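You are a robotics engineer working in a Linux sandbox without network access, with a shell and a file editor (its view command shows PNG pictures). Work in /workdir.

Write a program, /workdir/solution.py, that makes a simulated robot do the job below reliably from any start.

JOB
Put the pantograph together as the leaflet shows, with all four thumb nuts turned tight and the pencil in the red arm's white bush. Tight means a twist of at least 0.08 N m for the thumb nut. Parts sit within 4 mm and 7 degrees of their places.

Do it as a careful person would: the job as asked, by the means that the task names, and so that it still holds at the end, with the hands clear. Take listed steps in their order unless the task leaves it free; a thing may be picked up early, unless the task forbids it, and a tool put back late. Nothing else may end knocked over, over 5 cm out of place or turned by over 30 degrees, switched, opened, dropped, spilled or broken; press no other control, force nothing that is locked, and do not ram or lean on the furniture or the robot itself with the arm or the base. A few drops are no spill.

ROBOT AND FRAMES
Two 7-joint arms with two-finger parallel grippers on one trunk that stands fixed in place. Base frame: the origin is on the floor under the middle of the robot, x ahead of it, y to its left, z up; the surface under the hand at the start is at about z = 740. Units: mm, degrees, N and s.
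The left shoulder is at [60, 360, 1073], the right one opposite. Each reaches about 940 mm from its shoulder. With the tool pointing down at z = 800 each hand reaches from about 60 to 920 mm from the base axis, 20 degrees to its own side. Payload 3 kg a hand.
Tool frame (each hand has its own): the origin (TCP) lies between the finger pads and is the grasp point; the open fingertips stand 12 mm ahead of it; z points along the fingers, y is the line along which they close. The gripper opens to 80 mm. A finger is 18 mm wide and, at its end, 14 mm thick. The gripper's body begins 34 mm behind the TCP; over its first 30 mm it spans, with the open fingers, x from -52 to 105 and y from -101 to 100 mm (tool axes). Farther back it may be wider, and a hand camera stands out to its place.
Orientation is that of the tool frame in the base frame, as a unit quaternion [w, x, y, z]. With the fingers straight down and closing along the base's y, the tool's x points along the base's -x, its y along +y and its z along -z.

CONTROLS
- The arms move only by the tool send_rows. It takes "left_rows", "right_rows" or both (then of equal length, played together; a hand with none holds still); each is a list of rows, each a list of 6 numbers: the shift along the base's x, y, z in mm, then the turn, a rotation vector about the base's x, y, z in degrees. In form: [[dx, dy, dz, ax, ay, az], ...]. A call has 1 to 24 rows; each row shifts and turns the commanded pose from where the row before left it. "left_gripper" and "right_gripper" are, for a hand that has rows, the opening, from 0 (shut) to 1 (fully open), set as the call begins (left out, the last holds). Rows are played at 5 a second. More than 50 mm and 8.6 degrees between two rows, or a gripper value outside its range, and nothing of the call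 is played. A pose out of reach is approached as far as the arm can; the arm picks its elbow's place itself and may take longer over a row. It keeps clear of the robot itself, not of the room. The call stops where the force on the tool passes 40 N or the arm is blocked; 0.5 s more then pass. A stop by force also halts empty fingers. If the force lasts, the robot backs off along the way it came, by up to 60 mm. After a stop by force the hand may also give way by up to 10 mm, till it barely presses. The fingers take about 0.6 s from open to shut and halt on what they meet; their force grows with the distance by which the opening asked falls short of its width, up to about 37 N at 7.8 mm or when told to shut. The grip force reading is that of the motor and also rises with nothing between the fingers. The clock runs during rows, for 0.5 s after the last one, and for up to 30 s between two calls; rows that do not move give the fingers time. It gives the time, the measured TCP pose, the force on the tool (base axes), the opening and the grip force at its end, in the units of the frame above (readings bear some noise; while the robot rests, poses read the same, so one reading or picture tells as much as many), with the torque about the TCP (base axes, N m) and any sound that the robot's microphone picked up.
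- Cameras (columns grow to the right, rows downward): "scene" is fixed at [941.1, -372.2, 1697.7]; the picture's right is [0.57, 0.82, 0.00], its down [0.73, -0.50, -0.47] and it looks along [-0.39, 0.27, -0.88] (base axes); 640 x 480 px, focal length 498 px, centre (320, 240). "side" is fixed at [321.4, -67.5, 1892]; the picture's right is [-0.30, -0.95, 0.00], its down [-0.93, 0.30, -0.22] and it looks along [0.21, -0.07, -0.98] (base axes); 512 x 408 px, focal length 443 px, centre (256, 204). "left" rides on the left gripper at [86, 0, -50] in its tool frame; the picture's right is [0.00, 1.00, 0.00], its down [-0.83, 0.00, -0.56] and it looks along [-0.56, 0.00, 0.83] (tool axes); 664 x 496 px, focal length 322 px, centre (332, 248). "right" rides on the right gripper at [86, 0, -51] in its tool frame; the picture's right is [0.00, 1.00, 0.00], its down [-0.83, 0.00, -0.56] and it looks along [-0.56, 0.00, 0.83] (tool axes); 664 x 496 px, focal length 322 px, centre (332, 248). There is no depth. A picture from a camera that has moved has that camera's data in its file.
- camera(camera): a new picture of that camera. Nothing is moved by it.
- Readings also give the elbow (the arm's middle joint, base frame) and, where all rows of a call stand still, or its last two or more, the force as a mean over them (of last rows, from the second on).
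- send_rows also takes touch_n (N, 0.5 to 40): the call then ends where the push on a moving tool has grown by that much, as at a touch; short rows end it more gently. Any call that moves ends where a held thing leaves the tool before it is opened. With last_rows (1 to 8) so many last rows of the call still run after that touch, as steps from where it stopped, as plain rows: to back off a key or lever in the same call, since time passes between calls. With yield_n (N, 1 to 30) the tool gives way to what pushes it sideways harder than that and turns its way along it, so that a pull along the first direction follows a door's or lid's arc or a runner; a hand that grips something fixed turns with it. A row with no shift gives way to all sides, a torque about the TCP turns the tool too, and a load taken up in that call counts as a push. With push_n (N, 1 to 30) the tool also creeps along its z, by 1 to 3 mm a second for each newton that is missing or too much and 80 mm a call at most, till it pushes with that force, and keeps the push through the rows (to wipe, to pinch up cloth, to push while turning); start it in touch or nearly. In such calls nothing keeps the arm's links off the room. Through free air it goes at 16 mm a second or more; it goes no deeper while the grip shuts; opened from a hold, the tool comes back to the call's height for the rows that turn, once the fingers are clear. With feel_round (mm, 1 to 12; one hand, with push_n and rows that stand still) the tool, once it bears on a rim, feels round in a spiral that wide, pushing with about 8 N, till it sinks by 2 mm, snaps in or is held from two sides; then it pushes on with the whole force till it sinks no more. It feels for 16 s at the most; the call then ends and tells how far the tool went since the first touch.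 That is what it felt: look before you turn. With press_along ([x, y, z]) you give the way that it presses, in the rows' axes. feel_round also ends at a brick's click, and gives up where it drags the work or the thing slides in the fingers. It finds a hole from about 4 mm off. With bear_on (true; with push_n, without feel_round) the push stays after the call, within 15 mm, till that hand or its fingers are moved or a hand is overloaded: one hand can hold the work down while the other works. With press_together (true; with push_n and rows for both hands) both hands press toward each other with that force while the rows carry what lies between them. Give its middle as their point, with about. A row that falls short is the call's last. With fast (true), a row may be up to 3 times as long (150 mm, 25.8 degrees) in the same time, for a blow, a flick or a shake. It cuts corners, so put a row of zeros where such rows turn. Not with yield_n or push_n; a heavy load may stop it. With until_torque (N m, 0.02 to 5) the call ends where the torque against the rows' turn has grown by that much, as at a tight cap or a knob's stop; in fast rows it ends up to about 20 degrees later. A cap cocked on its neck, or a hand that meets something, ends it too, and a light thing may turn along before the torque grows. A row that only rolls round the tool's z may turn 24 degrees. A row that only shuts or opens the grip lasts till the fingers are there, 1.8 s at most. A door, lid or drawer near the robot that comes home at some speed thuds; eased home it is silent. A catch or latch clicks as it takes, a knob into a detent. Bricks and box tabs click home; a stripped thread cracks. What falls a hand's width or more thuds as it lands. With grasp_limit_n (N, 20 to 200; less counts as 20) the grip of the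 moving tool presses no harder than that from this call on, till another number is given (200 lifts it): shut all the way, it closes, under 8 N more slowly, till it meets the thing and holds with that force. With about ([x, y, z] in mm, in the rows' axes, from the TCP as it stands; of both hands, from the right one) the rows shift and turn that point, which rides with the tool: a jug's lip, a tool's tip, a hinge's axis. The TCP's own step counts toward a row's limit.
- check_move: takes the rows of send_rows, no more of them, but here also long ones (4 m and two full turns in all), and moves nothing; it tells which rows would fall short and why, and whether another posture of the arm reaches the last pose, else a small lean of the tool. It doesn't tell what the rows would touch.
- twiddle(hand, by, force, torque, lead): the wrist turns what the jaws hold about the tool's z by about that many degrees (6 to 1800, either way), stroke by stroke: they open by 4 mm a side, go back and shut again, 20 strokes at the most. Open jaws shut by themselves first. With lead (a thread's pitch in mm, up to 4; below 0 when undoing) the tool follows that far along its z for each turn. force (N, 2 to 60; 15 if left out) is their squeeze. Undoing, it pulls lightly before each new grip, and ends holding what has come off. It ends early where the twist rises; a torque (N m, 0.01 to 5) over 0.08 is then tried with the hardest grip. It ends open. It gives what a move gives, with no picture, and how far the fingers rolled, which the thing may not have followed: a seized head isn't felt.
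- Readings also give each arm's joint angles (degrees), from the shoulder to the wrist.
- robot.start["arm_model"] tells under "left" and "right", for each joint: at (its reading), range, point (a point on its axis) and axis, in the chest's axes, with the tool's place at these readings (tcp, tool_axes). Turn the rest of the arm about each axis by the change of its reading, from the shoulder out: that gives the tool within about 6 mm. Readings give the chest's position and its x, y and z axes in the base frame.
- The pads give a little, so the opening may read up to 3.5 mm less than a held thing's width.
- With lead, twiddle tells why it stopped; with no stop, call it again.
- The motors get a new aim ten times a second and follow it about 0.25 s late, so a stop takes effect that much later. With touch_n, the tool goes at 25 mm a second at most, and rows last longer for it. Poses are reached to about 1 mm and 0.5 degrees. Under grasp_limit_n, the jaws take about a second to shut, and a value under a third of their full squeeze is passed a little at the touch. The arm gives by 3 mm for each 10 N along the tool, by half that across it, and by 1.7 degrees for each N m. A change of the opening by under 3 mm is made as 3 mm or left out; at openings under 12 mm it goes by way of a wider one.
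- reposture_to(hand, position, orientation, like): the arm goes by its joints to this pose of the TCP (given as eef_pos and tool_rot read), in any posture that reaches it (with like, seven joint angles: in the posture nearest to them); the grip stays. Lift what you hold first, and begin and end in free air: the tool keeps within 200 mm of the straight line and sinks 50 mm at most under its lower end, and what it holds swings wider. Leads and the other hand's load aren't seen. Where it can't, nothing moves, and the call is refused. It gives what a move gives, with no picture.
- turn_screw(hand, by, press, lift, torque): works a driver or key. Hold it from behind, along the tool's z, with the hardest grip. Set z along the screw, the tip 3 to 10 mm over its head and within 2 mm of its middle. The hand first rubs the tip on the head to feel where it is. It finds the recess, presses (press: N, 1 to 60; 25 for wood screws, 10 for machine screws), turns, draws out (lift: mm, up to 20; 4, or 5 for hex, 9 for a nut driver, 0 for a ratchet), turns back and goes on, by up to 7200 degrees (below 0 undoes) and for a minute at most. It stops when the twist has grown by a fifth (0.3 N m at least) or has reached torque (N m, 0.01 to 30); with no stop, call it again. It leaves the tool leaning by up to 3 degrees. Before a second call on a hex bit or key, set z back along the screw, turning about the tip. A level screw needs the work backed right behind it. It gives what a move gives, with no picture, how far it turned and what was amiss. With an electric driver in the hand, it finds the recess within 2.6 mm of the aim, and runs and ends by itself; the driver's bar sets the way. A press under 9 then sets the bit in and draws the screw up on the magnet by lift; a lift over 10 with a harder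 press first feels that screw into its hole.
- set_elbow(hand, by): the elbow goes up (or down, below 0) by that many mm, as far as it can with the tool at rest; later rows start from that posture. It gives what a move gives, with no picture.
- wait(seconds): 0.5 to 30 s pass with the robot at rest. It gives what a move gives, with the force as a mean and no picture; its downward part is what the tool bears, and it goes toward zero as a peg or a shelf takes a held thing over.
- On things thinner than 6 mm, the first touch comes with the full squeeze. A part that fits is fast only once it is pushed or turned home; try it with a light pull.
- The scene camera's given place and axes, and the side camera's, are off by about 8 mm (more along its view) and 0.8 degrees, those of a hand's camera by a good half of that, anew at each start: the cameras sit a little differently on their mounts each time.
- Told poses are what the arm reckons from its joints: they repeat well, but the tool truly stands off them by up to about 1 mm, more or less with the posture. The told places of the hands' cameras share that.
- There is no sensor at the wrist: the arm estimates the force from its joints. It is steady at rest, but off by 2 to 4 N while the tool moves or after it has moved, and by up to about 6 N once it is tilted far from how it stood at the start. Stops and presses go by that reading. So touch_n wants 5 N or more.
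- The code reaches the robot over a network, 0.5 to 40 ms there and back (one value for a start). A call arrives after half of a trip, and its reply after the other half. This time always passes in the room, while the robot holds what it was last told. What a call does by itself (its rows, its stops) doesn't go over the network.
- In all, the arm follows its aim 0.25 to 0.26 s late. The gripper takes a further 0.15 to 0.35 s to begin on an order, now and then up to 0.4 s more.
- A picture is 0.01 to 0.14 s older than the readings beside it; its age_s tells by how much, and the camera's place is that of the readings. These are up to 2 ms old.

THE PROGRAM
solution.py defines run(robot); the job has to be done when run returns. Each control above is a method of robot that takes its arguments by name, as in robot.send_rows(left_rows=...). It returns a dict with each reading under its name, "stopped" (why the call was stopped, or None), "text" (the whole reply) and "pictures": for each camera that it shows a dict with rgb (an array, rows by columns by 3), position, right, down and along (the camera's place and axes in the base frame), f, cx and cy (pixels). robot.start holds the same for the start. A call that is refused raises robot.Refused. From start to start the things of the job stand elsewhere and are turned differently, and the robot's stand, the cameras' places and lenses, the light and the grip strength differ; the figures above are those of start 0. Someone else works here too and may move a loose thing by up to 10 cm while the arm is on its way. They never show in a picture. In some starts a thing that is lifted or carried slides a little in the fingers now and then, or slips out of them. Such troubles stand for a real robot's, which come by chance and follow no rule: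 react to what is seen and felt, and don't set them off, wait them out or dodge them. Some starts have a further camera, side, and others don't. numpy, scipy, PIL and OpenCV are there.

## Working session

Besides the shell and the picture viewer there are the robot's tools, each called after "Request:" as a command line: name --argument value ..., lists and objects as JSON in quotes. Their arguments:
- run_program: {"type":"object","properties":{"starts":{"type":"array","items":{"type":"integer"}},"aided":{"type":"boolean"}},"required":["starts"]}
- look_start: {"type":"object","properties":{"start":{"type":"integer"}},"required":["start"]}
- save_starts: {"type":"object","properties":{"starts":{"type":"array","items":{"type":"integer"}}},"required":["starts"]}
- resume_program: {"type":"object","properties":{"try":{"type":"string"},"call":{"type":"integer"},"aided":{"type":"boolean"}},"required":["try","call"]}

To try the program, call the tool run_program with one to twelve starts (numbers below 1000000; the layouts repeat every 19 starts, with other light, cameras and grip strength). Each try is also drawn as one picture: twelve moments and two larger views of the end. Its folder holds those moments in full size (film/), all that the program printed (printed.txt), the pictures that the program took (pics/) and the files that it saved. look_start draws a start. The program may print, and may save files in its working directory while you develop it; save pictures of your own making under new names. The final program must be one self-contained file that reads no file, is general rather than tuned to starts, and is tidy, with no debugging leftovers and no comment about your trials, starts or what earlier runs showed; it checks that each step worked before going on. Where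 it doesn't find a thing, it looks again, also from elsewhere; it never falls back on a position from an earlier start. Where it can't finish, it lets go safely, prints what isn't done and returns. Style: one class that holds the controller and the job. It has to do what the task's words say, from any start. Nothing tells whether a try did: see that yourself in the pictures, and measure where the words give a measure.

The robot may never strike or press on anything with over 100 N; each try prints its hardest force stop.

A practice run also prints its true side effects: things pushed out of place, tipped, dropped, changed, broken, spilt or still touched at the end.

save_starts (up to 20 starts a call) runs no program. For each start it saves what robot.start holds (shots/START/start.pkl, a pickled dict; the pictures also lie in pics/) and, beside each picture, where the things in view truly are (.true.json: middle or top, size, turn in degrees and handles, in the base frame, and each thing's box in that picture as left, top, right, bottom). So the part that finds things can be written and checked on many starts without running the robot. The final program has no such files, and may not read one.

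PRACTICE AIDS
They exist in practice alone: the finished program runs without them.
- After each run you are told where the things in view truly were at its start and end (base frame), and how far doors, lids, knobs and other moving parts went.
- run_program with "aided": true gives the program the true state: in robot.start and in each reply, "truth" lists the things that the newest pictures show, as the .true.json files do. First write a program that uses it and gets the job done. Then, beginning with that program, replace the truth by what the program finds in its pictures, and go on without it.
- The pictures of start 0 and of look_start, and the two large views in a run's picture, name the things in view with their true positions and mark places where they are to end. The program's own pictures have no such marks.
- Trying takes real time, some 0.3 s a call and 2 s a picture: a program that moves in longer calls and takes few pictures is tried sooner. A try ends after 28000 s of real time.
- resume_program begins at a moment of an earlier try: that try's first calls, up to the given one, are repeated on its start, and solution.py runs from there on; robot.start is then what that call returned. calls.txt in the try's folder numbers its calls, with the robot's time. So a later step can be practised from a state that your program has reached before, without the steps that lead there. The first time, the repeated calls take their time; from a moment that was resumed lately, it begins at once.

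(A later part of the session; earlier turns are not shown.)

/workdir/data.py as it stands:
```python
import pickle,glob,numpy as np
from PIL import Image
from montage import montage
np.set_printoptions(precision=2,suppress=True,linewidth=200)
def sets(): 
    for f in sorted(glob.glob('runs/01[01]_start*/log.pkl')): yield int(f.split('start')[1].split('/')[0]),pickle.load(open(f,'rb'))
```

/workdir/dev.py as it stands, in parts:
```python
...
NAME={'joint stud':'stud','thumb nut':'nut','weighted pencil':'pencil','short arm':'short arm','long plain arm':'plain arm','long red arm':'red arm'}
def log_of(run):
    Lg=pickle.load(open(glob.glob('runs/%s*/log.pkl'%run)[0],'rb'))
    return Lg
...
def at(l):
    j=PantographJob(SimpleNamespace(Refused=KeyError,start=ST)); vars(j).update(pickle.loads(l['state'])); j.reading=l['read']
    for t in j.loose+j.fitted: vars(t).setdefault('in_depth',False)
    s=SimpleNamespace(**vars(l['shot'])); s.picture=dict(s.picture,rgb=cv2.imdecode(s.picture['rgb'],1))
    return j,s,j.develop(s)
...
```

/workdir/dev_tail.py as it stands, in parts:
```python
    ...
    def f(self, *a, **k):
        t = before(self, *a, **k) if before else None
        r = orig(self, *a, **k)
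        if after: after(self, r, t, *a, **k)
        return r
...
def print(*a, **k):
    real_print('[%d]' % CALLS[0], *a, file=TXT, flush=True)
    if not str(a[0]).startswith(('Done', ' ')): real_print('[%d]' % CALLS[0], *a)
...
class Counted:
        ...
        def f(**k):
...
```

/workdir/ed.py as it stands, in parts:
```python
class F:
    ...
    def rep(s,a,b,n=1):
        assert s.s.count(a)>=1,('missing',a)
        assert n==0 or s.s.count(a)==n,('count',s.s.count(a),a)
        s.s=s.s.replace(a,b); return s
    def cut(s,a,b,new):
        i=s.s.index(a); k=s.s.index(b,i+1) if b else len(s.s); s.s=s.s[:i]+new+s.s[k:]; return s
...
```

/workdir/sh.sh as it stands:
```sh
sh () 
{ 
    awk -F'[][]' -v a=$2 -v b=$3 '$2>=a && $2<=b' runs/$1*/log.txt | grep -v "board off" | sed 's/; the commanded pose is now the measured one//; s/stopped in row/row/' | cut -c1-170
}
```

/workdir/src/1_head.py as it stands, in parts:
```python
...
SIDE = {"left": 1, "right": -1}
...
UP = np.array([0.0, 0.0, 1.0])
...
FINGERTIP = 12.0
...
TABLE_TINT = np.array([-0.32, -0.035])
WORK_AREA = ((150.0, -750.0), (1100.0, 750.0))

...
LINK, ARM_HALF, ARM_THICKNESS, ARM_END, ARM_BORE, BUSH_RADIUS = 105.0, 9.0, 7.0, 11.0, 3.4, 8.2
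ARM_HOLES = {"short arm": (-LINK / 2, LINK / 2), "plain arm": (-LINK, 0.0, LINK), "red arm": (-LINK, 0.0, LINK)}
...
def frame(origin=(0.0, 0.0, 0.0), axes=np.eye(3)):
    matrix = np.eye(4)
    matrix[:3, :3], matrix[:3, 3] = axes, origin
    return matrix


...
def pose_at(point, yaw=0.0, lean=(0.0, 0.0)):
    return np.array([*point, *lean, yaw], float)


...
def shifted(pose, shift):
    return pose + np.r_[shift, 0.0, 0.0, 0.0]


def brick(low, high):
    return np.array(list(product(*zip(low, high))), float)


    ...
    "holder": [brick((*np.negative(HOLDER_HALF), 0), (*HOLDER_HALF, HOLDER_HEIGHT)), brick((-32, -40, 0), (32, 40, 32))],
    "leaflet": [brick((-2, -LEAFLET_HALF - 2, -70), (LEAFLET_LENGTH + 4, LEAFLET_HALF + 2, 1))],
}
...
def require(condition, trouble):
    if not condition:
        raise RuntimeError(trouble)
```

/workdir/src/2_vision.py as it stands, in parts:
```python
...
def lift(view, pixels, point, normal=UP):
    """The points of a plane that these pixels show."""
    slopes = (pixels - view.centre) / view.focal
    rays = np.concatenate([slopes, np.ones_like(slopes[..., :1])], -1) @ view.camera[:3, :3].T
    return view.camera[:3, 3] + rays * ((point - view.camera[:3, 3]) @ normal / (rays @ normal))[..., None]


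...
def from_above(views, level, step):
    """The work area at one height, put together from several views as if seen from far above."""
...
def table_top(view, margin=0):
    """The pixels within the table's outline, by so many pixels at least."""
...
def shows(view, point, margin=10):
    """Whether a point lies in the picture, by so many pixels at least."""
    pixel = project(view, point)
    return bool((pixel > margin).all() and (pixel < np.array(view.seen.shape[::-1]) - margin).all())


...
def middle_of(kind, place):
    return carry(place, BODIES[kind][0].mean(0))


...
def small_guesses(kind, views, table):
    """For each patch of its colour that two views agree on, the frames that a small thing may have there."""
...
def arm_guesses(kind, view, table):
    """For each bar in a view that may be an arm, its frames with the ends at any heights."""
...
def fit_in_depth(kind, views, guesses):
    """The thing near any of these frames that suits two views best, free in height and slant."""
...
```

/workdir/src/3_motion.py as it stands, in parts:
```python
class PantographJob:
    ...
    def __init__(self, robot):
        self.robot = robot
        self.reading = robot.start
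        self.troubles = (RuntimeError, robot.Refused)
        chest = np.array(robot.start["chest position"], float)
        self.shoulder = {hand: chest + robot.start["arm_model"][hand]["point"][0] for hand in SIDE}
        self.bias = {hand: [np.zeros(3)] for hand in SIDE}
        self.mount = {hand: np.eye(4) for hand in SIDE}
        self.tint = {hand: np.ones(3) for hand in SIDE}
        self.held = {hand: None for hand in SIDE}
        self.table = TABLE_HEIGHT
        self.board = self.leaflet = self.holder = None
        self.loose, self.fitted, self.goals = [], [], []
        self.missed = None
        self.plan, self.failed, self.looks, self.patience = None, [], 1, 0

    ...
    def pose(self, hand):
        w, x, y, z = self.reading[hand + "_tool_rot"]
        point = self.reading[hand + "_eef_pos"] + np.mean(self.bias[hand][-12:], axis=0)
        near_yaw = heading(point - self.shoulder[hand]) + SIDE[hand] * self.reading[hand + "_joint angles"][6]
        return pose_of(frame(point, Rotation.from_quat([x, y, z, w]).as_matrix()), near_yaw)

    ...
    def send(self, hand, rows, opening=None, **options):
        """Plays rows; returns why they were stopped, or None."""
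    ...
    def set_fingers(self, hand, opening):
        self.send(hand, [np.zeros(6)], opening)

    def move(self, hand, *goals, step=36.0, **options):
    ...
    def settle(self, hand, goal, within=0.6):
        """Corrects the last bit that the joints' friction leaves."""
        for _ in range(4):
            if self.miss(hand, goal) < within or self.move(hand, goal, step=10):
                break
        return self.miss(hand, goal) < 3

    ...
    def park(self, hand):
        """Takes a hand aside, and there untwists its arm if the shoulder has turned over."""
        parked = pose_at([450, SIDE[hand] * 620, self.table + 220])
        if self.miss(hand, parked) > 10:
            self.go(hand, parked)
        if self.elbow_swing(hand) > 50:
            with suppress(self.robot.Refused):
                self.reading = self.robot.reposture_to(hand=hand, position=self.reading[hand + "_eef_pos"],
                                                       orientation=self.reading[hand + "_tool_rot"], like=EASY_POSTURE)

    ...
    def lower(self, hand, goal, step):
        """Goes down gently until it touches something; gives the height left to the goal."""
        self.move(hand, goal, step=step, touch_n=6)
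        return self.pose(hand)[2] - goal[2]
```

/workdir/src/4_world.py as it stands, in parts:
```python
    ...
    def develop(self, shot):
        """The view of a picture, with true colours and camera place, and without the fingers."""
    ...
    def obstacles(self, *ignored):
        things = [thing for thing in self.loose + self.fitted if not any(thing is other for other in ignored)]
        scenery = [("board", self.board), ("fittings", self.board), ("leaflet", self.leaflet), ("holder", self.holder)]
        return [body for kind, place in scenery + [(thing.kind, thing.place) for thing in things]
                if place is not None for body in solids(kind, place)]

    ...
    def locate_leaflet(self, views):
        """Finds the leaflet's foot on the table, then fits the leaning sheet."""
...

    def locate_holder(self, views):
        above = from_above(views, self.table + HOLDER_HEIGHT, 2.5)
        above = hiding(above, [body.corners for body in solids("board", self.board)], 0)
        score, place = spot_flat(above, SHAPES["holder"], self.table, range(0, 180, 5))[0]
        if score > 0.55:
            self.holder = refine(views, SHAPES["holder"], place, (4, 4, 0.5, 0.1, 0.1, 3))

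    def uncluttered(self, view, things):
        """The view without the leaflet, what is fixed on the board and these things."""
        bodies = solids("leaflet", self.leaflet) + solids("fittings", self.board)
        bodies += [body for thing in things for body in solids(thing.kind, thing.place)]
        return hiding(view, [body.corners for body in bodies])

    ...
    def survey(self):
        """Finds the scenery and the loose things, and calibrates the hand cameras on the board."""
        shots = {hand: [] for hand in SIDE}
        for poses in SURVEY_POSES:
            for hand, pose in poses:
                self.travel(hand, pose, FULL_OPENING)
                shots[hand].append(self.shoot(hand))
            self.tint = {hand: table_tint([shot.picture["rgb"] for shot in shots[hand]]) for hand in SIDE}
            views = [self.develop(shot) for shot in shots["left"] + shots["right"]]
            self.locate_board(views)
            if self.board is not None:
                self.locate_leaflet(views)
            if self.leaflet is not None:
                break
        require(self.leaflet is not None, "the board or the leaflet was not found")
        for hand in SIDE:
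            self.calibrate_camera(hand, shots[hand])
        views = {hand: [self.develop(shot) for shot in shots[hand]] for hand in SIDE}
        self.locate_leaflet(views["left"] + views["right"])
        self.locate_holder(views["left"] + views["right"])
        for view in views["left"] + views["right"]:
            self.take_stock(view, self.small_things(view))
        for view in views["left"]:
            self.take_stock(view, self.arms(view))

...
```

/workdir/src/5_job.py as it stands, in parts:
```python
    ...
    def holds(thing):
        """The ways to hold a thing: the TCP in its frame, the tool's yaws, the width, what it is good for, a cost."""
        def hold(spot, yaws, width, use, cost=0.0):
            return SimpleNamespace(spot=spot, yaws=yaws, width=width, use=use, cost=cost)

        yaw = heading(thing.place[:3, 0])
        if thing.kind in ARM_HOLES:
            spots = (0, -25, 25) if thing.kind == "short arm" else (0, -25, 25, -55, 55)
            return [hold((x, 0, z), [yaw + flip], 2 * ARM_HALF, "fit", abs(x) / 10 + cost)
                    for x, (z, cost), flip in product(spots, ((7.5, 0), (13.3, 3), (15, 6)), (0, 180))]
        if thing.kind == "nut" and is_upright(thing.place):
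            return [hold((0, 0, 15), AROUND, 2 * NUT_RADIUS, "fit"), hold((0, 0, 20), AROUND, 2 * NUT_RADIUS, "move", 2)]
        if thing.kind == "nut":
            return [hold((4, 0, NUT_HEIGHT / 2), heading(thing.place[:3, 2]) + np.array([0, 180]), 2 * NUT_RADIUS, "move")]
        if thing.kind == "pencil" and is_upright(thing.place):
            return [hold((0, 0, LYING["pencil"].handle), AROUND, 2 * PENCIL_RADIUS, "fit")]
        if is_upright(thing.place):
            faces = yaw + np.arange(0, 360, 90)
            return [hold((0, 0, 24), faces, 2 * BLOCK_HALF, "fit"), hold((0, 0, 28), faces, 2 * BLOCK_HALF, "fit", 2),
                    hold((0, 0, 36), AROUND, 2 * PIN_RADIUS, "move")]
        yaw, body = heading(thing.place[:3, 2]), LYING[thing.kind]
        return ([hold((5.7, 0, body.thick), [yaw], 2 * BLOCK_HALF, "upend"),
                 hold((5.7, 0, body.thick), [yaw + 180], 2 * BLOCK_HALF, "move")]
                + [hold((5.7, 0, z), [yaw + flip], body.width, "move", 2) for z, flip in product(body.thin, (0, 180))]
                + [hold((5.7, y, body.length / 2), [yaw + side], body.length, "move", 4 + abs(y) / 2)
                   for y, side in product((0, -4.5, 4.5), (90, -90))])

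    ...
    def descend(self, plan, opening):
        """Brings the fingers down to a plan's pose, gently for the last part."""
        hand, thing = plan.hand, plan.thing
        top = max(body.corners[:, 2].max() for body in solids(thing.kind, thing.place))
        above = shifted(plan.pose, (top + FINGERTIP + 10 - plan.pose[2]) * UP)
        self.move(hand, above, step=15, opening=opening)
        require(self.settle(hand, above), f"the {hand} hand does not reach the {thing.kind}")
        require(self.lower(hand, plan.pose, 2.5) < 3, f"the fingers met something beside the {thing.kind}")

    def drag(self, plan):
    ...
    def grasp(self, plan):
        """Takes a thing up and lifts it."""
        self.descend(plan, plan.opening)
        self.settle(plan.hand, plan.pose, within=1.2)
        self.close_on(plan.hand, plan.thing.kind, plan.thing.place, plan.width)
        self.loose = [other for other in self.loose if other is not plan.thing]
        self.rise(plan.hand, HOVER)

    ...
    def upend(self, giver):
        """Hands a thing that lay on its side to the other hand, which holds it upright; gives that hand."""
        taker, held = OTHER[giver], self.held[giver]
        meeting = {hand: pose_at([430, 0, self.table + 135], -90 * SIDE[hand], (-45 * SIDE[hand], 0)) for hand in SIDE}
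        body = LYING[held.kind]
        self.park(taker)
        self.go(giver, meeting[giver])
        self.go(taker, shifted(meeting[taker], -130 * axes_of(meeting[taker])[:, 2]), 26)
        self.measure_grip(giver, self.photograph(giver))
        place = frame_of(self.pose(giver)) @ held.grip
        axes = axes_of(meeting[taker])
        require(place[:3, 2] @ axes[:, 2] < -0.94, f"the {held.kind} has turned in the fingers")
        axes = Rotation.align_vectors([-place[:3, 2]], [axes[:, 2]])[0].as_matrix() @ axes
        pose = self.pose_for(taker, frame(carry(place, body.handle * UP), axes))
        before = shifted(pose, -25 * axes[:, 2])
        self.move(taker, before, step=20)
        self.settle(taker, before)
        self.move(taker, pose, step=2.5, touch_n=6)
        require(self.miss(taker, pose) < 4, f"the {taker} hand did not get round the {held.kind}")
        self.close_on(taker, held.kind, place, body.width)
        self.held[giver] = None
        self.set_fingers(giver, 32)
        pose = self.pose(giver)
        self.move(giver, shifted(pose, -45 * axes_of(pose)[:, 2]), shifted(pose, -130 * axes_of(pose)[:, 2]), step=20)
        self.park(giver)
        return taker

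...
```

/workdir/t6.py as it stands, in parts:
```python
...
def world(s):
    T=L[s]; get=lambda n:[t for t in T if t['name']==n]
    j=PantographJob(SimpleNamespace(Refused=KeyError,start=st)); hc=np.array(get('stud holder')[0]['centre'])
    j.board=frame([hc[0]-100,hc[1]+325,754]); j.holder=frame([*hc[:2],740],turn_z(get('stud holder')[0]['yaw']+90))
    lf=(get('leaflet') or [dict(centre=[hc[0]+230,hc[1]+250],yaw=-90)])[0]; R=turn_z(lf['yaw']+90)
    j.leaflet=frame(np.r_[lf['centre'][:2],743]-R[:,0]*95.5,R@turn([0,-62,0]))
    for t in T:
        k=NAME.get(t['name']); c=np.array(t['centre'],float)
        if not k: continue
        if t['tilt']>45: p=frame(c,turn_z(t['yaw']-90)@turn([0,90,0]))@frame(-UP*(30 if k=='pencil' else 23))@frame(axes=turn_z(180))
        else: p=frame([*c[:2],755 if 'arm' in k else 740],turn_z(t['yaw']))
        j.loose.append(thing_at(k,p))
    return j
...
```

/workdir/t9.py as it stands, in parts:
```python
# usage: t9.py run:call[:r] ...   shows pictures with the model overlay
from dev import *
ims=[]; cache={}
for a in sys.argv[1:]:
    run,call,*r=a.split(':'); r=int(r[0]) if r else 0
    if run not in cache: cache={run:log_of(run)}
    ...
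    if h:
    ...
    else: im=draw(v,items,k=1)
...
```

```bash
cd /workdir && source sh.sh; sh 015_start69 240 300 | cut -c1-150; python - <<'E'
from dev import *
for l in log_of('015_start69'):
    if 240<l['call']<300: print(l['call'],l['why'][-3],[(t['name'][:9],np.round(t['centre']).astype(int).tolist(),round(t['tilt'])) for t in l['truth'] if ('stud' in t['name'] and 'joint' in t['name'] and t['centre'][0]>640) or 'plain' in t['name'] or ('nut' in t['name'] and t['centre'][1]>50)])
E
python t9.py 015_start69:249:150 015_start69:253:150 015_start69:266:150
```

```text
[241]   421s lowered, left -0.5 [ 0.1  0.8  0.   0.  -0.1] F [-0.8, 1.5, -0.8] 
[242]   422s closed 24.1 22.8
[244] DROP nut [571.9 149.5 824. ]
[246] the thumb nut on the left stud: the nut slipped out of the fingers
[252]   437s FALLEN nut [659.9 129.  787.8   0.2   0.6  99.4] slant 1 score 0.91
[252]   437s LOOK nut [571.9 149.3 824.1] ((15, -35), (15, 35)) True
[254]   441s grasp nut left [660.1 129.  802.9   0.   -0.    0. ] fit w 24.8 35.8 cost 3.0 score 0.91 J3 14
[260]   449s lowered, left 0.3 [ 1.   0.4 -0.1 -0.3 -0.3] F [0.3, 2.4, 0.2] 
[261]   451s closed 24.1 23.1
[263]    SOUND 263 thud
[263] the thumb nut on the left stud: the nut slipped out of the fingers
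[268]   460s FALLEN nut [571.2 149.  755.2  -1.6  -1.   19.9] slant 2 score 0.88
[268]   460s LOOK nut [592.6 199.3 867. ] ((15, -35), (15, 35)) True
[270]   465s grasp nut left [570.7 149.5 770.2   0.   -0.  -45. ] fit w 24.8 35.8 cost 3.4 score 0.89 J3 17
[276]   473s lowered, left -0.2 [-0.1 -0.  -0.3 -0.1 -0. ] F [-0.8, 1.2, 0.7] 
[277]   474s closed 24.1 23.4
[280]   477s grip change [-0.3  0.1  0.4  0.1  1.   0. ] score 0.64 open 24.1
[286]   484s lowered, left 3.1 [ 0.1  0.   0.2  0.2 -0.3] F [-0.1, 1.2, -0.1] row 9 (left h
[289]   487s in place True [-0.3 -0.1  1.5 -0.1 -0.4 -0. ] 0.88
[289] Done: the thumb nut on the left stud
[292]   495s grasp nut right [ 500.8 -327.9  754.7    0.    -0.     0. ] fit w 24.8 35.8 cost 3.8 score 0.86 J3 -9
[294]   500s lowered, left -0.5 [ 0.7  0.3 -0.1  0.1  0.2] F [-0.7, -0.9, -0.9] 
[295]   501s closed 24.1 22.4
[298]   506s grip change [ 0.2 -0.  -0.2 -0.1 -0.6  0. ] score 0.64 open 24.1
250 look_for [('joint stu', [660, 130, 768], 0), ('long plai', [587, 205, 770], 0), ('thumb nut', [660, 130, 793], 0), ('thumb nut', [570, 150, 761], 0)]
252 look_for [('joint stu', [660, 130, 768], 0), ('long plai', [587, 205, 770], 0), ('thumb nut', [660, 130, 793], 0), ('thumb nut', [570, 150, 761], 0)]
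254 inspect [('joint stu', [660, 130, 768], 0), ('long plai', [587, 205, 770], 0), ('thumb nut', [660, 130, 793], 0), ('thumb nut', [570, 150, 761], 0)]
266 look_for [('joint stu', [682, 158, 777], 0), ('long plai', [598, 219, 774], 3), ('thumb nut', [682, 158, 802], 0), ('thumb nut', [570, 150, 761], 0)]
268 look_for [('joint stu', [682, 158, 777], 0), ('long plai', [598, 219, 774], 3), ('thumb nut', [682, 158, 802], 0), ('thumb nut', [570, 150, 761], 0)]
270 inspect [('joint stu', [682, 158, 777], 0), ('long plai', [598, 219, 774], 3), ('thumb nut', [682, 158, 802], 0), ('thumb nut', [570, 150, 761], 0)]
280 bring_over [('joint stu', [682, 158, 777], 0), ('long plai', [598, 219, 774], 3), ('thumb nut', [682, 158, 802], 0), ('thumb nut', [587, 206, 810], 2)]
289 is_in_place [('joint stu', [682, 158, 777], 0), ('long plai', [598, 219, 774], 3), ('thumb nut', [682, 158, 802], 0), ('thumb nut', [586, 205, 793], 0)]
292 inspect [('joint stu', [682, 158, 777], 0), ('long plai', [598, 219, 774], 3), ('thumb nut', [682, 158, 802], 0), ('thumb nut', [586, 205, 793], 0)]
298 bring_over [('joint stu', [682, 158, 777], 0), ('long plai', [598, 219, 774], 3), ('thumb nut', [682, 158, 802], 0), ('thumb nut', [586, 55, 812], 1), ('thumb nut', [586, 205, 793], 0)]
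015_start69 250 ['<genexpr>', 'look_for', 'photograph'] left [556.55 160.16 923.97]
015_start69 252 ['<genexpr>', 'look_for', 'photograph'] left [556.34 137.76 923.51]
015_start69 266 ['<genexpr>', 'look_for', 'photograph'] left [577.59 210.51 923.23]
```

View /workdir/view/m.png

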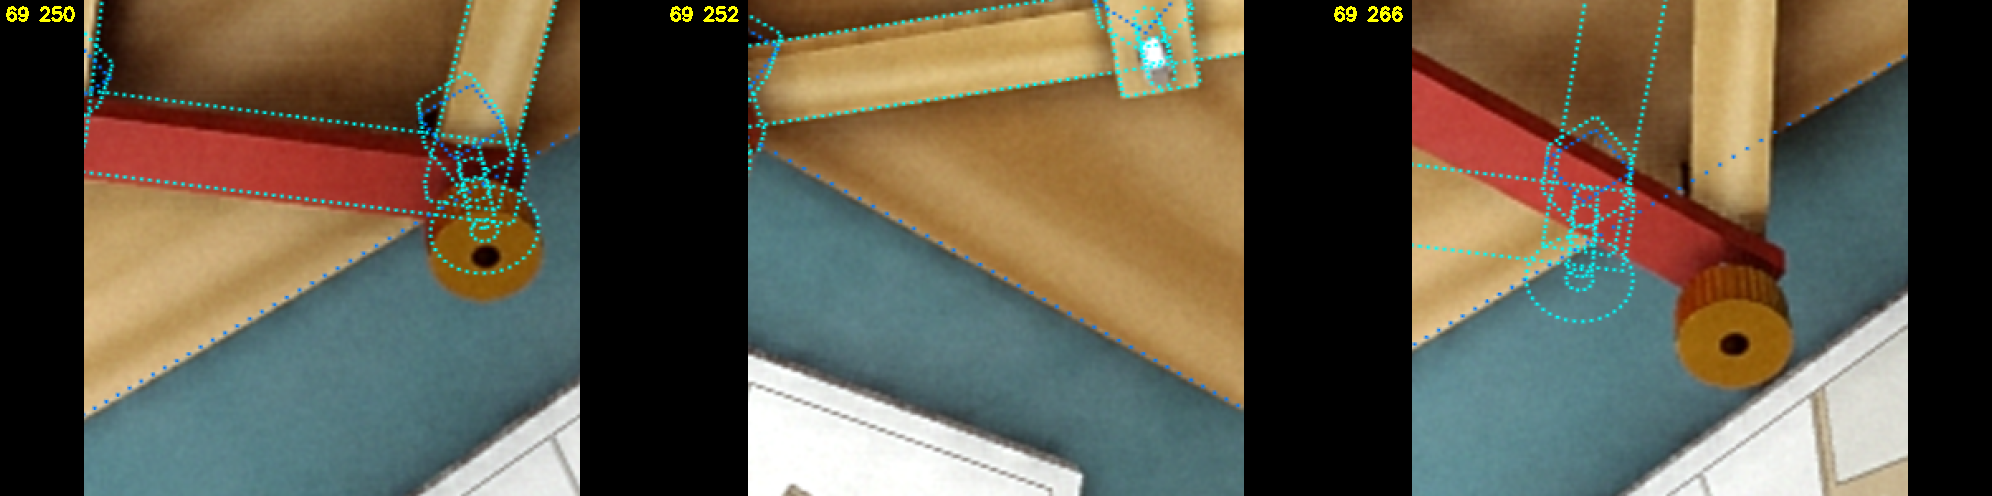

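```bash
cd /workdir && source sh.sh; cat > tr.py <<'E'
from dev import *
run,a,b,*names=sys.argv[1:]; last=None
for l in log_of(run):
    if int(a)<=l['call']<=int(b):
        o=[(t['name'][:9],np.round(t['centre']).astype(int).tolist(),round(t['yaw']),round(t['tilt'])) for t in l['truth'] if any(n in t['name'] for n in names)]
        if o!=last: print(l['call'],l['why'][-3],o)
        last=o
E
sh 015_start59 243 470 | grep -v "lowered\|closed\|LOOK" | cut -c1-140; python tr.py 015_start59 243 470 arm | sed "s/, ('arm rest[^)]*)//"
```

```text
[243] DROP short arm [685.1 336.9 833.6]
[245] the lower short arm: the short arm slipped out of the fingers
[260]   501s grasp short arm left [671.4 392.1 764.    0.   -0.  -21.8] fit w 18.0 29.0 cost 3.0 score 0.95 J3 -2
[268]   513s grip change [-0.2 -0.4  0.2 -0.1 -0.1 -0.3] score 0.53 open 17.3
[277]   526s in place True [ 0.5  0.7 -0.2 -0.4  0.4  0.2] 0.54
[277] Done: the lower short arm
[279]   530s grasp red arm left [710.6 423.9 764.6   0.   -0.  -21.7] fit w 18.0 29.0 cost 5.1 score 0.89 J3 -1
[290] DROP red arm [699.9 341.5 826. ]
[292] the red arm: the red arm slipped out of the fingers
[298]   554s FALLEN red arm [683.4 373.7 758.7  -0.5  -1.6 -38. ] slant 2 score 0.91
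[300]   565s grasp red arm left [702.3 359.4 766.5   0.   -0.  -37.8] fit w 18.0 29.0 cost 5.1 score 1.19 J3 4
[303] the red arm: the fingers met something beside the red arm
[308]   576s FALLEN red arm [683.1 373.5 759.2  -2.3  -0.7 -37.9] slant 2 score 0.90
[310]   588s grasp red arm left [663.2 389.6 766.1   0.   -0.  -37.8] fit w 18.0 29.0 cost 5.2 score 0.91 J3 3
[316]   599s grip change [-0.  -0.3  0.4  0.1 -0.2 -0.3] score 0.68 open 17.4
[321]   606s in place True [ 0.5  0.6  1.1 -0.2 -0.1 -0.1] 0.77
[321] Done: the red arm
[333]   639s FALLEN short arm [711.9  45.8 778.  -10.4  11.   30.9] slant 15 score 0.37
[333] the upper short arm: no short arm can be gripped
[354]   713s FALLEN short arm [ 719.1 -169.9  781.2    2.5   39.    18.6] slant 39 score 0.55
[364]   740s FALLEN short arm [606.8  54.3 751.1  18.3   9.9  90.4] slant 19 score 0.35
[364] the upper short arm: no short arm can be gripped
[382]    set_elbow [12.9, 28.4, 25.9, 102.1, -11.9, 67.7, 8.7]
[401]    set_elbow [3.6, -2.9, 48.6, 145.0, 26.7, 41.0, 66.4]
[404]    set_elbow [5.2, 1.4, 47.2, 139.0, 4.2, 54.6, 14.4]
[409]   897s FALLEN short arm [ 668.4 -202.3  763.4   12.1   -2.    97.4] slant 11 score 0.34
[409] the upper short arm: no short arm can be gripped
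[433]    set_elbow [12.9, 28.4, 25.9, 102.1, -12.3, 67.6, 8.6]
[434]   982s FALLEN short arm [ 720.3 -169.9  781.2    2.9   39.1   19.7] slant 39 score 0.56
[448]   1025s FALLEN short arm [763.1  -2.2 774.2  37.5   0.9 100.1] slant 33 score 0.39
[451]   1038s grasp short arm left [763.7  20.5 793.1 -14.9  -1.9 -82.8] move w 18.0 29.0 cost 20.9 score 0.30 J3 7
[458] the upper short arm: the fingers did not close on the short arm
248 look_for [('long plai', [686, 205, 770], -45, 0), ('short arm', [687, 352, 749], -5, 90), ('short arm', [671, 393, 758], -22, 0), ('long red ', [687, 434, 758], -22, 0)]
268 bring_over [('long plai', [686, 205, 770], -45, 0), ('short arm', [687, 352, 749], -5, 90), ('short arm', [650, 93, 809], -45, 0), ('long red ', [687, 434, 758], -22, 0)]
277 is_in_place [('long plai', [686, 205, 770], -45, 0), ('short arm', [687, 352, 749], -5, 90), ('short arm', [649, 94, 769], -45, 0), ('long red ', [687, 434, 758], -22, 0)]
296 look_for [('long plai', [686, 205, 770], -45, 0), ('short arm', [687, 352, 749], -5, 90), ('short arm', [649, 94, 769], -45, 0), ('long red ', [683, 375, 761], -38, 3)]
316 bring_over [('long plai', [686, 205, 770], -45, 0), ('short arm', [687, 352, 749], -5, 90), ('short arm', [649, 94, 769], -45, 0), ('long red ', [686, 55, 807], -134, 2)]
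321 is_in_place [('long plai', [686, 205, 770], -45, 0), ('short arm', [687, 352, 749], -5, 90), ('short arm', [649, 94, 769], -45, 0), ('long red ', [687, 55, 777], -134, 0)]
337 look_for [('long plai', [686, 205, 770], -45, 0), ('short arm', [687, 352, 749], -5, 90), ('short arm', [649, 94, 769], -45, 0), ('long red ', [687, 55, 777], -134, 0)]
339 look_for [('long plai', [686, 205, 770], -45, 0), ('short arm', [687, 352, 749], -5, 90), ('short arm', [649, 94, 769], -45, 0), ('long red ', [687, 55, 777], -134, 0)]
369 look_for [('long plai', [686, 205, 770], -45, 0), ('short arm', [687, 352, 749], -5, 90), ('short arm', [649, 94, 769], -45, 0), ('long red ', [687, 55, 777], -134, 0)]
371 look_for [('long plai', [686, 205, 770], -45, 0), ('short arm', [687, 352, 749], -5, 90), ('short arm', [649, 94, 769], -45, 0), ('long red ', [687, 55, 777], -134, 0)]
373 look_for [('long plai', [686, 205, 770], -45, 0), ('short arm', [687, 352, 749], -5, 90), ('short arm', [649, 94, 769], -45, 0), ('long red ', [687, 55, 777], -134, 0)]
375 look_for [('long plai', [686, 205, 770], -45, 0), ('short arm', [687, 352, 749], -5, 90), ('short arm', [649, 94, 769], -45, 0), ('long red ', [687, 55, 777], -134, 0)]
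451 inspect [('long plai', [686, 205, 770], -45, 0), ('short arm', [687, 352, 749], -5, 90), ('short arm', [649, 94, 769], -45, 0), ('long red ', [687, 55, 777], -134, 0)]
463 look_for [('long plai', [686, 205, 770], -45, 0), ('short arm', [687, 352, 749], -5, 90), ('short arm', [649, 94, 769], -45, 0), ('long red ', [687, 55, 777], -134, 0)]
```

```bash
cd /workdir && source sh.sh; sh 015_start75 155 305 | grep -v "LOOK\|Done" | cut -c1-135; python tr.py 015_start75 155 305 red short | sed "s/, ('arm rest[^)]*)//" | cut -c1-170
```

```text
[155]   266s closed 17.1 36.9
[157] DROP short arm [490.1 199.9 833.3]
[159] the lower short arm: the short arm slipped out of the fingers
[164]   278s FALLEN short arm [496.4 204.8 754.8  -0.5  -1.8 135.6] slant 1 score 0.61
[166]   287s grasp short arm left [447.9 500.7 763.3   0.   -0.   16.2] fit w 18.0 29.0 cost 3.2 score 0.91 J3 -7
[172]   295s lowered, left 0.4 [ 0.3 -0.6  0.2  0.  -0.3] F [0.3, -0.1, 1.3] 
[173]   296s closed 17.1 36.6
[176]   302s grip change [-0.6  0.3  2.5  0.1 -0.1 -0. ] score 0.52 open 17.1
[182]   312s lowered, left 3.0 [ 1.  -1.   0.1 -0.   0.3] F [-0.1, -0.1, 1.2] row 24 (left 
[185]   315s in place True [-0.9  1.6  0.3 -0.7  0.7  0.3] 0.46
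[187]   319s grasp red arm left [484.4 465.7 763.9   0.   -0.   16.2] fit w 18.0 29.0 cost 5.0 score 0.90 J3 -4
[190]   324s lowered, left 3.3 [ 0.1 -0.2  0.  -0.1  0. ] F [0.1, -0.8, 1.8] row 10 (left 
[190] the red arm: the fingers met something beside the red arm
[195]   331s FALLEN red arm [460.5 458.7 756.8  -0.8  -0.   16.2] slant 1 score 0.91
[197]   341s grasp red arm left [436.1 451.5 764.5   0.   -0.   16.2] fit w 18.0 29.0 cost 5.2 score 0.89 J3 -4
[199]   346s lowered, left 2.7 [ 0.2  0.1 -0.3 -0.  -0. ] F [0.3, -0.2, 1.6] row 10 (left 
[204]   350s STOP row 1 (left hand): the force on the tool passed its limit at 45 N (the readings are from after the stop)
[204]   350s closed 17.1 36.9
[205] the red arm: the red arm slipped out of the fingers
[211]   359s FALLEN red arm [461.6 459.3 756.5   0.1   0.1  16.2] slant 0 score 0.90
[214]   376s grasp red arm left [ 438.2  452.1  764.     0.    -0.  -163.9] fit w 18.0 29.0 cost 8.4 score 1.28 J3 -23
[220]   384s lowered, left 3.3 [-0.5  0.2 -0.4  0.1 -0.1] F [-0.5, 0.6, 0.7] row 10 (left 
[220] the red arm: the fingers met something beside the red arm
[225]   393s FALLEN red arm [461.6 460.3 757.2   1.3   0.6  16.1] slant 1 score 0.90
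[228]   410s grasp red arm left [ 485.8  466.7  764.7    0.    -0.  -163.9] fit w 18.0 29.0 cost 8.8 score 0.94 J3 -11
[232]   416s lowered, left 2.4 [ 0.6 -0.5  0.  -0.2  0.2] F [-0.4, -1.2, 1.8] row 10 (left 
[237]   421s closed 17.3 37.0
[239] the red arm: the red arm slipped out of the fingers
[245]   433s FALLEN red arm [465.8 418.9 757.2  -0.9   0.   34.8] slant 1 score 0.90
[247]   443s grasp red arm left [444.9 404.4 764.8   0.   -0.   34.9] fit w 18.0 29.0 cost 5.2 score 0.91 J3 -5
[249]   448s lowered, left 2.7 [ 0.2 -0.3  0.2 -0.2 -0.1] F [0.1, -1.0, 1.8] row 10 (left 
[254]   452s STOP row 1 (left hand): the force on the tool passed its limit at 40 N (the readings are from after the stop)
[254] the red arm: the fingers did not close on the red arm
[259]   460s FALLEN red arm [466.8 418.5 756.3  -5.4  -1.8  35.1] slant 6 score 0.89
[261]   470s grasp red arm left [486.3 433.2 763.7   0.   -0.   35.1] fit w 18.0 29.0 cost 5.8 score 1.19 J3 -10
[266]   477s lowered, left 3.4 [0.4 0.3 0.  0.  0.1] F [0.5, -0.3, 1.8] row 9 (left h
[266] the red arm: the fingers met something beside the red arm
[271]   485s FALLEN red arm [467.6 417.4 758.1 -22.8  -7.1  34.7] slant 24 score 0.79
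[275]   501s grasp red arm left [ 465.2  421.8  769.8    0.    -0.  -144.9] move w 18.0 29.0 cost 18.6 score 0.80 J3 -21
[277]   506s lowered, left 0.7 [-0.4 -0.2 -0.   0.5 -0.1] F [0.2, 0.4, 0.3] 
[278]   507s closed 16.7 37.4
[279]   509s set down left
[281]   516s lowered, left 2.7 [ 0.9 -0.6  0.2 -0.2  0.2] F [-0.4, -0.3, 1.0] row 18 (left 
[285]   520s grasp red arm left [398.2  35.8 768.2   0.   -0.  -99.7] fit w 18.0 29.0 cost 10.1 score 0.87 J3 -6
[290]   526s lowered, left 0.9 [ 0.3 -0.1 -0.  -0.2 -0.1] F [-0.8, 0.3, 2.3] 
[291]   528s closed 16.7 37.1
[294]   534s grip change [-0.6  0.4 -0.6  0.   0.2 -0.1] score 0.81 open 16.7
[300]   542s lowered, left 0.4 [ 0.5  0.1  0.2 -0.1  0.3] F [0.8, 0.1, 1.7] 
[303]   545s in place True [-0.2 -1.9  2.   1.2 -0.1 -0.6] 0.68
[303] the upper short arm: no short arm can be gripped
[305]    set_elbow [55.2, 4.0, -35.1, 136.1, -1.8, 55.3, -13.7]
162 look_for [('short arm', [449, 500, 758], 16, 0), ('short arm', [497, 204, 757], -44, 0), ('long red ', [461, 457, 758], 16, 0)]
176 bring_over [('short arm', [501, 91, 805], -45, 0), ('short arm', [497, 204, 757], -44, 0), ('long red ', [461, 457, 758], 16, 0)]
185 is_in_place [('short arm', [500, 93, 769], -45, 0), ('short arm', [497, 204, 757], -44, 0), ('long red ', [461, 457, 758], 16, 0)]
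209 look_for [('short arm', [500, 93, 769], -45, 0), ('short arm', [497, 204, 757], -44, 0), ('long red ', [462, 458, 758], 16, 0)]
223 look_for [('short arm', [500, 93, 769], -45, 0), ('short arm', [497, 204, 757], -44, 0), ('long red ', [462, 459, 758], 16, 0)]
243 look_for [('short arm', [500, 93, 769], -45, 0), ('short arm', [497, 204, 757], -44, 0), ('long red ', [466, 418, 758], 35, 0)]
257 look_for [('short arm', [500, 93, 769], -45, 0), ('short arm', [497, 204, 757], -44, 0), ('long red ', [467, 418, 758], 35, 0)]
285 inspect [('short arm', [500, 93, 769], -45, 0), ('short arm', [497, 204, 757], -44, 0), ('long red ', [398, 35, 757], 80, 0)]
294 bring_over [('short arm', [500, 93, 769], -45, 0), ('short arm', [497, 204, 757], -44, 0), ('long red ', [538, 54, 808], -135, 1)]
303 is_in_place [('short arm', [500, 93, 769], -45, 0), ('short arm', [497, 204, 757], -44, 0), ('long red ', [536, 55, 777], -135, 0)]
```

```bash
cd /workdir && source sh.sh; sh 015_start64 114 142 | grep -v "LOOK\|Done" | cut -c1-135;  python tr.py 015_start64 114 142 plain; grep -h -B3 STOP runs/015_start66/log.txt | cut -c1-150; sh 015_start66 431 470 | cut -c1-135; python tr.py 015_start66 431 470 pencil
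```

```text
[114]   199s closed 17.2 35.2
[116] DROP plain arm [586.8 215.5 833.8]
[118] the long plain arm: the plain arm slipped out of the fingers
[123]   212s FALLEN plain arm [599.7 226.4 753.5  -1.8  -2.6 132.9] slant 3 score 0.57
[125]   223s grasp plain arm left [582.2 244.  769.1   0.   -0.  -47. ] fit w 18.0 29.0 cost 12.8 score 0.72 J3 18
[127]   226s lowered, left 0.7 [-0.  -0.3 -0.3 -0.2  0. ] F [-0.3, 0.7, 1.5] 
[128]   228s closed 16.8 34.9
[129] the long plain arm: the plain arm slipped out of the fingers
[134]   235s FALLEN plain arm [596.9 231.6 752.2   0.2   2.5 131.9] slant 2 score 0.53
[136]   246s grasp plain arm left [634.  190.7 768.2   0.   -0.  -48. ] fit w 18.0 29.0 cost 17.1 score 1.07 J3 20
[142]   254s lowered, left 0.4 [ 0.1  0.1 -0.  -0.1 -0.2] F [-0.6, -0.1, 0.0] 
121 look_for [('long plai', [599, 226, 757], -47, 180)]
132 look_for [('long plai', [596, 232, 757], -48, 180)]
[42]   90s grip change [-0.4 -0.4 -1.1 -0.1  1.   0. ] score 0.36 open 15.1
[42]   90s board off [ 1.1 -0.1  1.1  0.  -0.  -0.1]
[48]   99s lowered, left 2.5 [ 0.8  0.1  0.1  0.  -0.1] F [1.0, 0.4, 2.7] 
[49]   100s STOP stopped in row 1 (left hand): the force on the tool passed its limit at 40 N (the readings are from after the stop); the commanded po
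[431] DROP pencil [454.   -5.4 884.3]
[433] the pencil in the bush: the pencil slipped out of the fingers
[436]    set_elbow [16.7, -5.8, -50.4, 141.1, -6.3, 42.9, -28.8]
[437] REPOSTURE [-32.0, -3.7, -1.6, 141.0, 0.1, 42.8, -33.6] None
[439]    set_elbow [5.2, 12.7, 35.8, 128.9, 10.2, 44.9, 67.7]
[442]    set_elbow [21.1, 13.9, 21.3, 122.5, -3.6, 59.3, 9.8]
[443]   773s FALLEN pencil [456.3 -81.2 757.2 -68.3 -65.5 -65.3] slant 5 score 0.67
[443]   773s LOOK pencil [453.9  -5.2 884.3] ((15, -35), (15, 35)) True
[443] the pencil in the bush: no pencil can be gripped
[447]   782s FALLEN pencil [455.6 -80.  758.5 -67.7 -67.4 -67.2] slant 3 score 0.67
[447]   782s LOOK pencil [455.2 -51.2 758.4] ((15, -35), (15, 35)) True
[447] the pencil in the bush: no pencil can be gripped
[451]   791s FALLEN pencil [455.9 -80.3 758.4 -65.8 -68.4 -68.9] slant 3 score 0.67
[451]   791s LOOK pencil [454.7 -50.1 759.4] ((15, -35), (15, 35)) True
[454] the pencil in the bush: no pencil can be gripped
[459]   818s FALLEN pencil [455.3 -78.7 759.1 -58.5 -60.  -67.9] slant 13 score 0.58
[459]   818s LOOK pencil [456.8 -50.2 759.6] ((15, -35), (15, 35)) True
[462]   832s grasp pencil left [453.3 -48.1 771.7   0.   -0.  -83.7] move w 16.0 27.0 cost 15.9 score 0.33 J3 30
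[468]   840s lowered, left 0.0 [ 0.2 -0.3 -0.   0.2  0.1] F [-0.9, 1.2, -1.1] 
[469]   841s closed 14.6 29.6
[470]   843s set down left
440 look_for [('weighted ', [456, -50, 762], -179, 91)]
```

```bash
cd /workdir && python - <<'E'
from ed import F
with F('src/1_head.py') as f:
    f.rep('WORK_AREA = ((150.0, -750.0), (1100.0, 750.0))','WORK_AREA = ((150.0, -750.0), (1100.0, 900.0))')
    f.rep('''    "leaflet": [brick((-2,''','''    "wall": [brick((-1000, 0, -100), (2000, 500, 1000))],
    "leaflet": [brick((-2,''')
with F('src/3_motion.py') as f:
    f.rep('self.board = self.leaflet = self.holder = None','self.board = self.leaflet = self.holder = self.wall = None')
    f.rep('[450, SIDE[hand] * 620, self.table + 220]','[470, SIDE[hand] * 500, self.table + 230]')
    f.rep('''        self.send(hand, [np.zeros(6)], opening)
''','''        """Opens or shuts the fingers; a jolt may halt them, so they get up to three orders."""
        any(not self.send(hand, [np.zeros(6)], opening) for _ in range(3))
''')
with F('src/4_world.py') as f:
    f.rep('''("leaflet", self.leaflet), ("holder", self.holder)]''','''("leaflet", self.leaflet), ("holder", self.holder),
                   ("wall", self.wall)]''')
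    f.rep('''    def locate_holder(''','''    def locate_wall(self, views):
        """The wall is where the table ends on the left."""
        above = from_above(views, self.table, 5.0)
        last_row = np.flatnonzero(table_top(above).any(1))[0]
        self.wall = frame(lift(above, np.array([0, last_row]), self.table * UP))

    def locate_holder(''')
    f.rep('''            if self.board is not None:
                self.locate_leaflet(views)
''','''            if self.board is not None:
                self.locate_wall(views)
                self.locate_leaflet(views)
''')
with F('src/5_job.py') as f:
    f.cut('''            spots = (0, -25, 25) if''','''        if thing.kind == "nut" and is_upright''','''            spots = (0, -25, 25) if thing.kind == "short arm" else (0, -25, 25, -55, 55)
            depths = [(0, 7.5, 0)] + [(x, z, 4 + cost + abs(x) / 8) for x, (z, cost) in product(spots, ((13.3, 0), (14.8, 8)))]
            return [hold((x, 0, z), [yaw + flip], 2 * ARM_HALF, "fit", cost) for (x, z, cost), flip in product(depths, (0, 180))]
''')
    f.rep('''        require(self.lower(hand, plan.pose, 2.5) < 3, f"the fingers met something beside the {thing.kind}")
''','''        left = self.lower(hand, plan.pose, 2.5)
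        overlap_left = top - (plan.pose[2] + left - FINGERTIP)
        require(left < 3 or (thing.kind in ARM_HOLES and overlap_left > 5), f"the fingers met something beside the {thing.kind}")
        self.settle(hand, shifted(plan.pose, (left + 0.7 if left > 1.5 else 0) * UP), within=1.2)
''')
    f.rep('''        self.settle(plan.hand, plan.pose, within=1.2)
''','')
    f.rep('''        meeting = {hand: pose_at([430, 0, self.table + 135], -90 * SIDE[hand], (-45 * SIDE[hand], 0)) for hand in SIDE}
''','''        spot = [max(430.0, self.board[0, 3] - 70), 0, self.table + 135]
        meeting = {hand: pose_at(spot, -90 * SIDE[hand], (-45 * SIDE[hand], 0)) for hand in SIDE}
''')
with F('t6.py') as f:
    f.rep("    lf=(get(","    j.wall=frame([0,j.board[1,3]+690,740])\n    lf=(get(")
with F('dev.py') as f:
    f.rep("j.reading=l['read']\n","j.reading=l['read']\n",1)
E
cat > t20.py <<'E'
# collects look_for pairs with truth
from dev import *
out=[]
for d in sorted(sum((glob.glob(a) for a in sys.argv[1:]),[])):
    Lg=[l for l in pickle.load(open(d+'/log.pkl','rb')) if 'look_for' in l['why']]; n=0
    for a,b in zip(Lg[::2],Lg[1::2]):
        st=pickle.loads(a['state']); kind=st['goals'][0].kind; a['run']=d[5:]
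        T=[t for t in a['truth'] if NAME.get(t['name'])==kind]
        j,_,v=at(a); known=[t for t in j.loose+j.fitted if t.kind==kind]
        T=[t for t in T if all(norm(middle_of(kind,k.place)[:2]-t['centre'][:2])>16 for k in known) and shows(v,np.array(t['centre']),40)]
        if T or n<6: out.append((kind,a,b,T)); n+=not T
print(len(out),sum(bool(o[3]) for o in out)); pickle.dump(out,open('set_pairs.pkl','wb'))
E
python t20.py 'runs/015*'; python t6.py 1 11 15 2; ./build.sh dev
```

```text
137 119
1 Lf6 Lf6 Rf6 Rf6 Lf5 Lf5 Lf8 Lf4 Lf5 Lf5 Lf5 Lf6 Ru7 t7
11 Lf6 Lf6 Rf6 Lf10 Lf5 Lf5 Lf8 Lf6 Lf5 Lf5 Rf5 Rf5 Rm26w60Lu6 t8
15 Rf6 Rf6 Rf6 Rf6 Lf5 Lf5 Lf8 Lf4 Rf7 Lf8 Rm^15:20w25Rf5 Rm^28:21w25Rf5 Lu6 t9
2 Lf6 Rm16w6Lf6 Rf9 Rm^28:19w6Lf6 Lf5 Lf4 Lf8 Lf4 Lf6 Lf5 Rf6 Rf6 Rm24w8Lu6 t7
1584 solution.py
```

```bash
cd /workdir && cat > t21.py <<'E'
from dev import *
S=pickle.load(open('set_pairs.pkl','rb')); R=[]; seen={}
for i,(kind,a,b,T) in enumerate(S):
    key=(a['run'],kind,str([np.round(t['centre']) for t in T])); seen[key]=seen.get(key,0)+1
    if seen[key]>5: continue
    j,_,v0=at(a); v1=j.develop(at(b)[1]); views=[j.uncluttered(v,[]) for v in (v0,v1)]; t0=time.time()
    G=arm_guesses(kind,views[0],j.table) if kind in ARM_HOLES else small_guesses(kind,views,j.table)
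    R.append((i,kind,[fit_in_depth(kind,views,g) for g in G],time.time()-t0))
    pickle.dump(R,open('res_pairs.pkl','wb'))
E
nohup python t21.py > t21.out 2>&1 &
```

```text
(no output)
```

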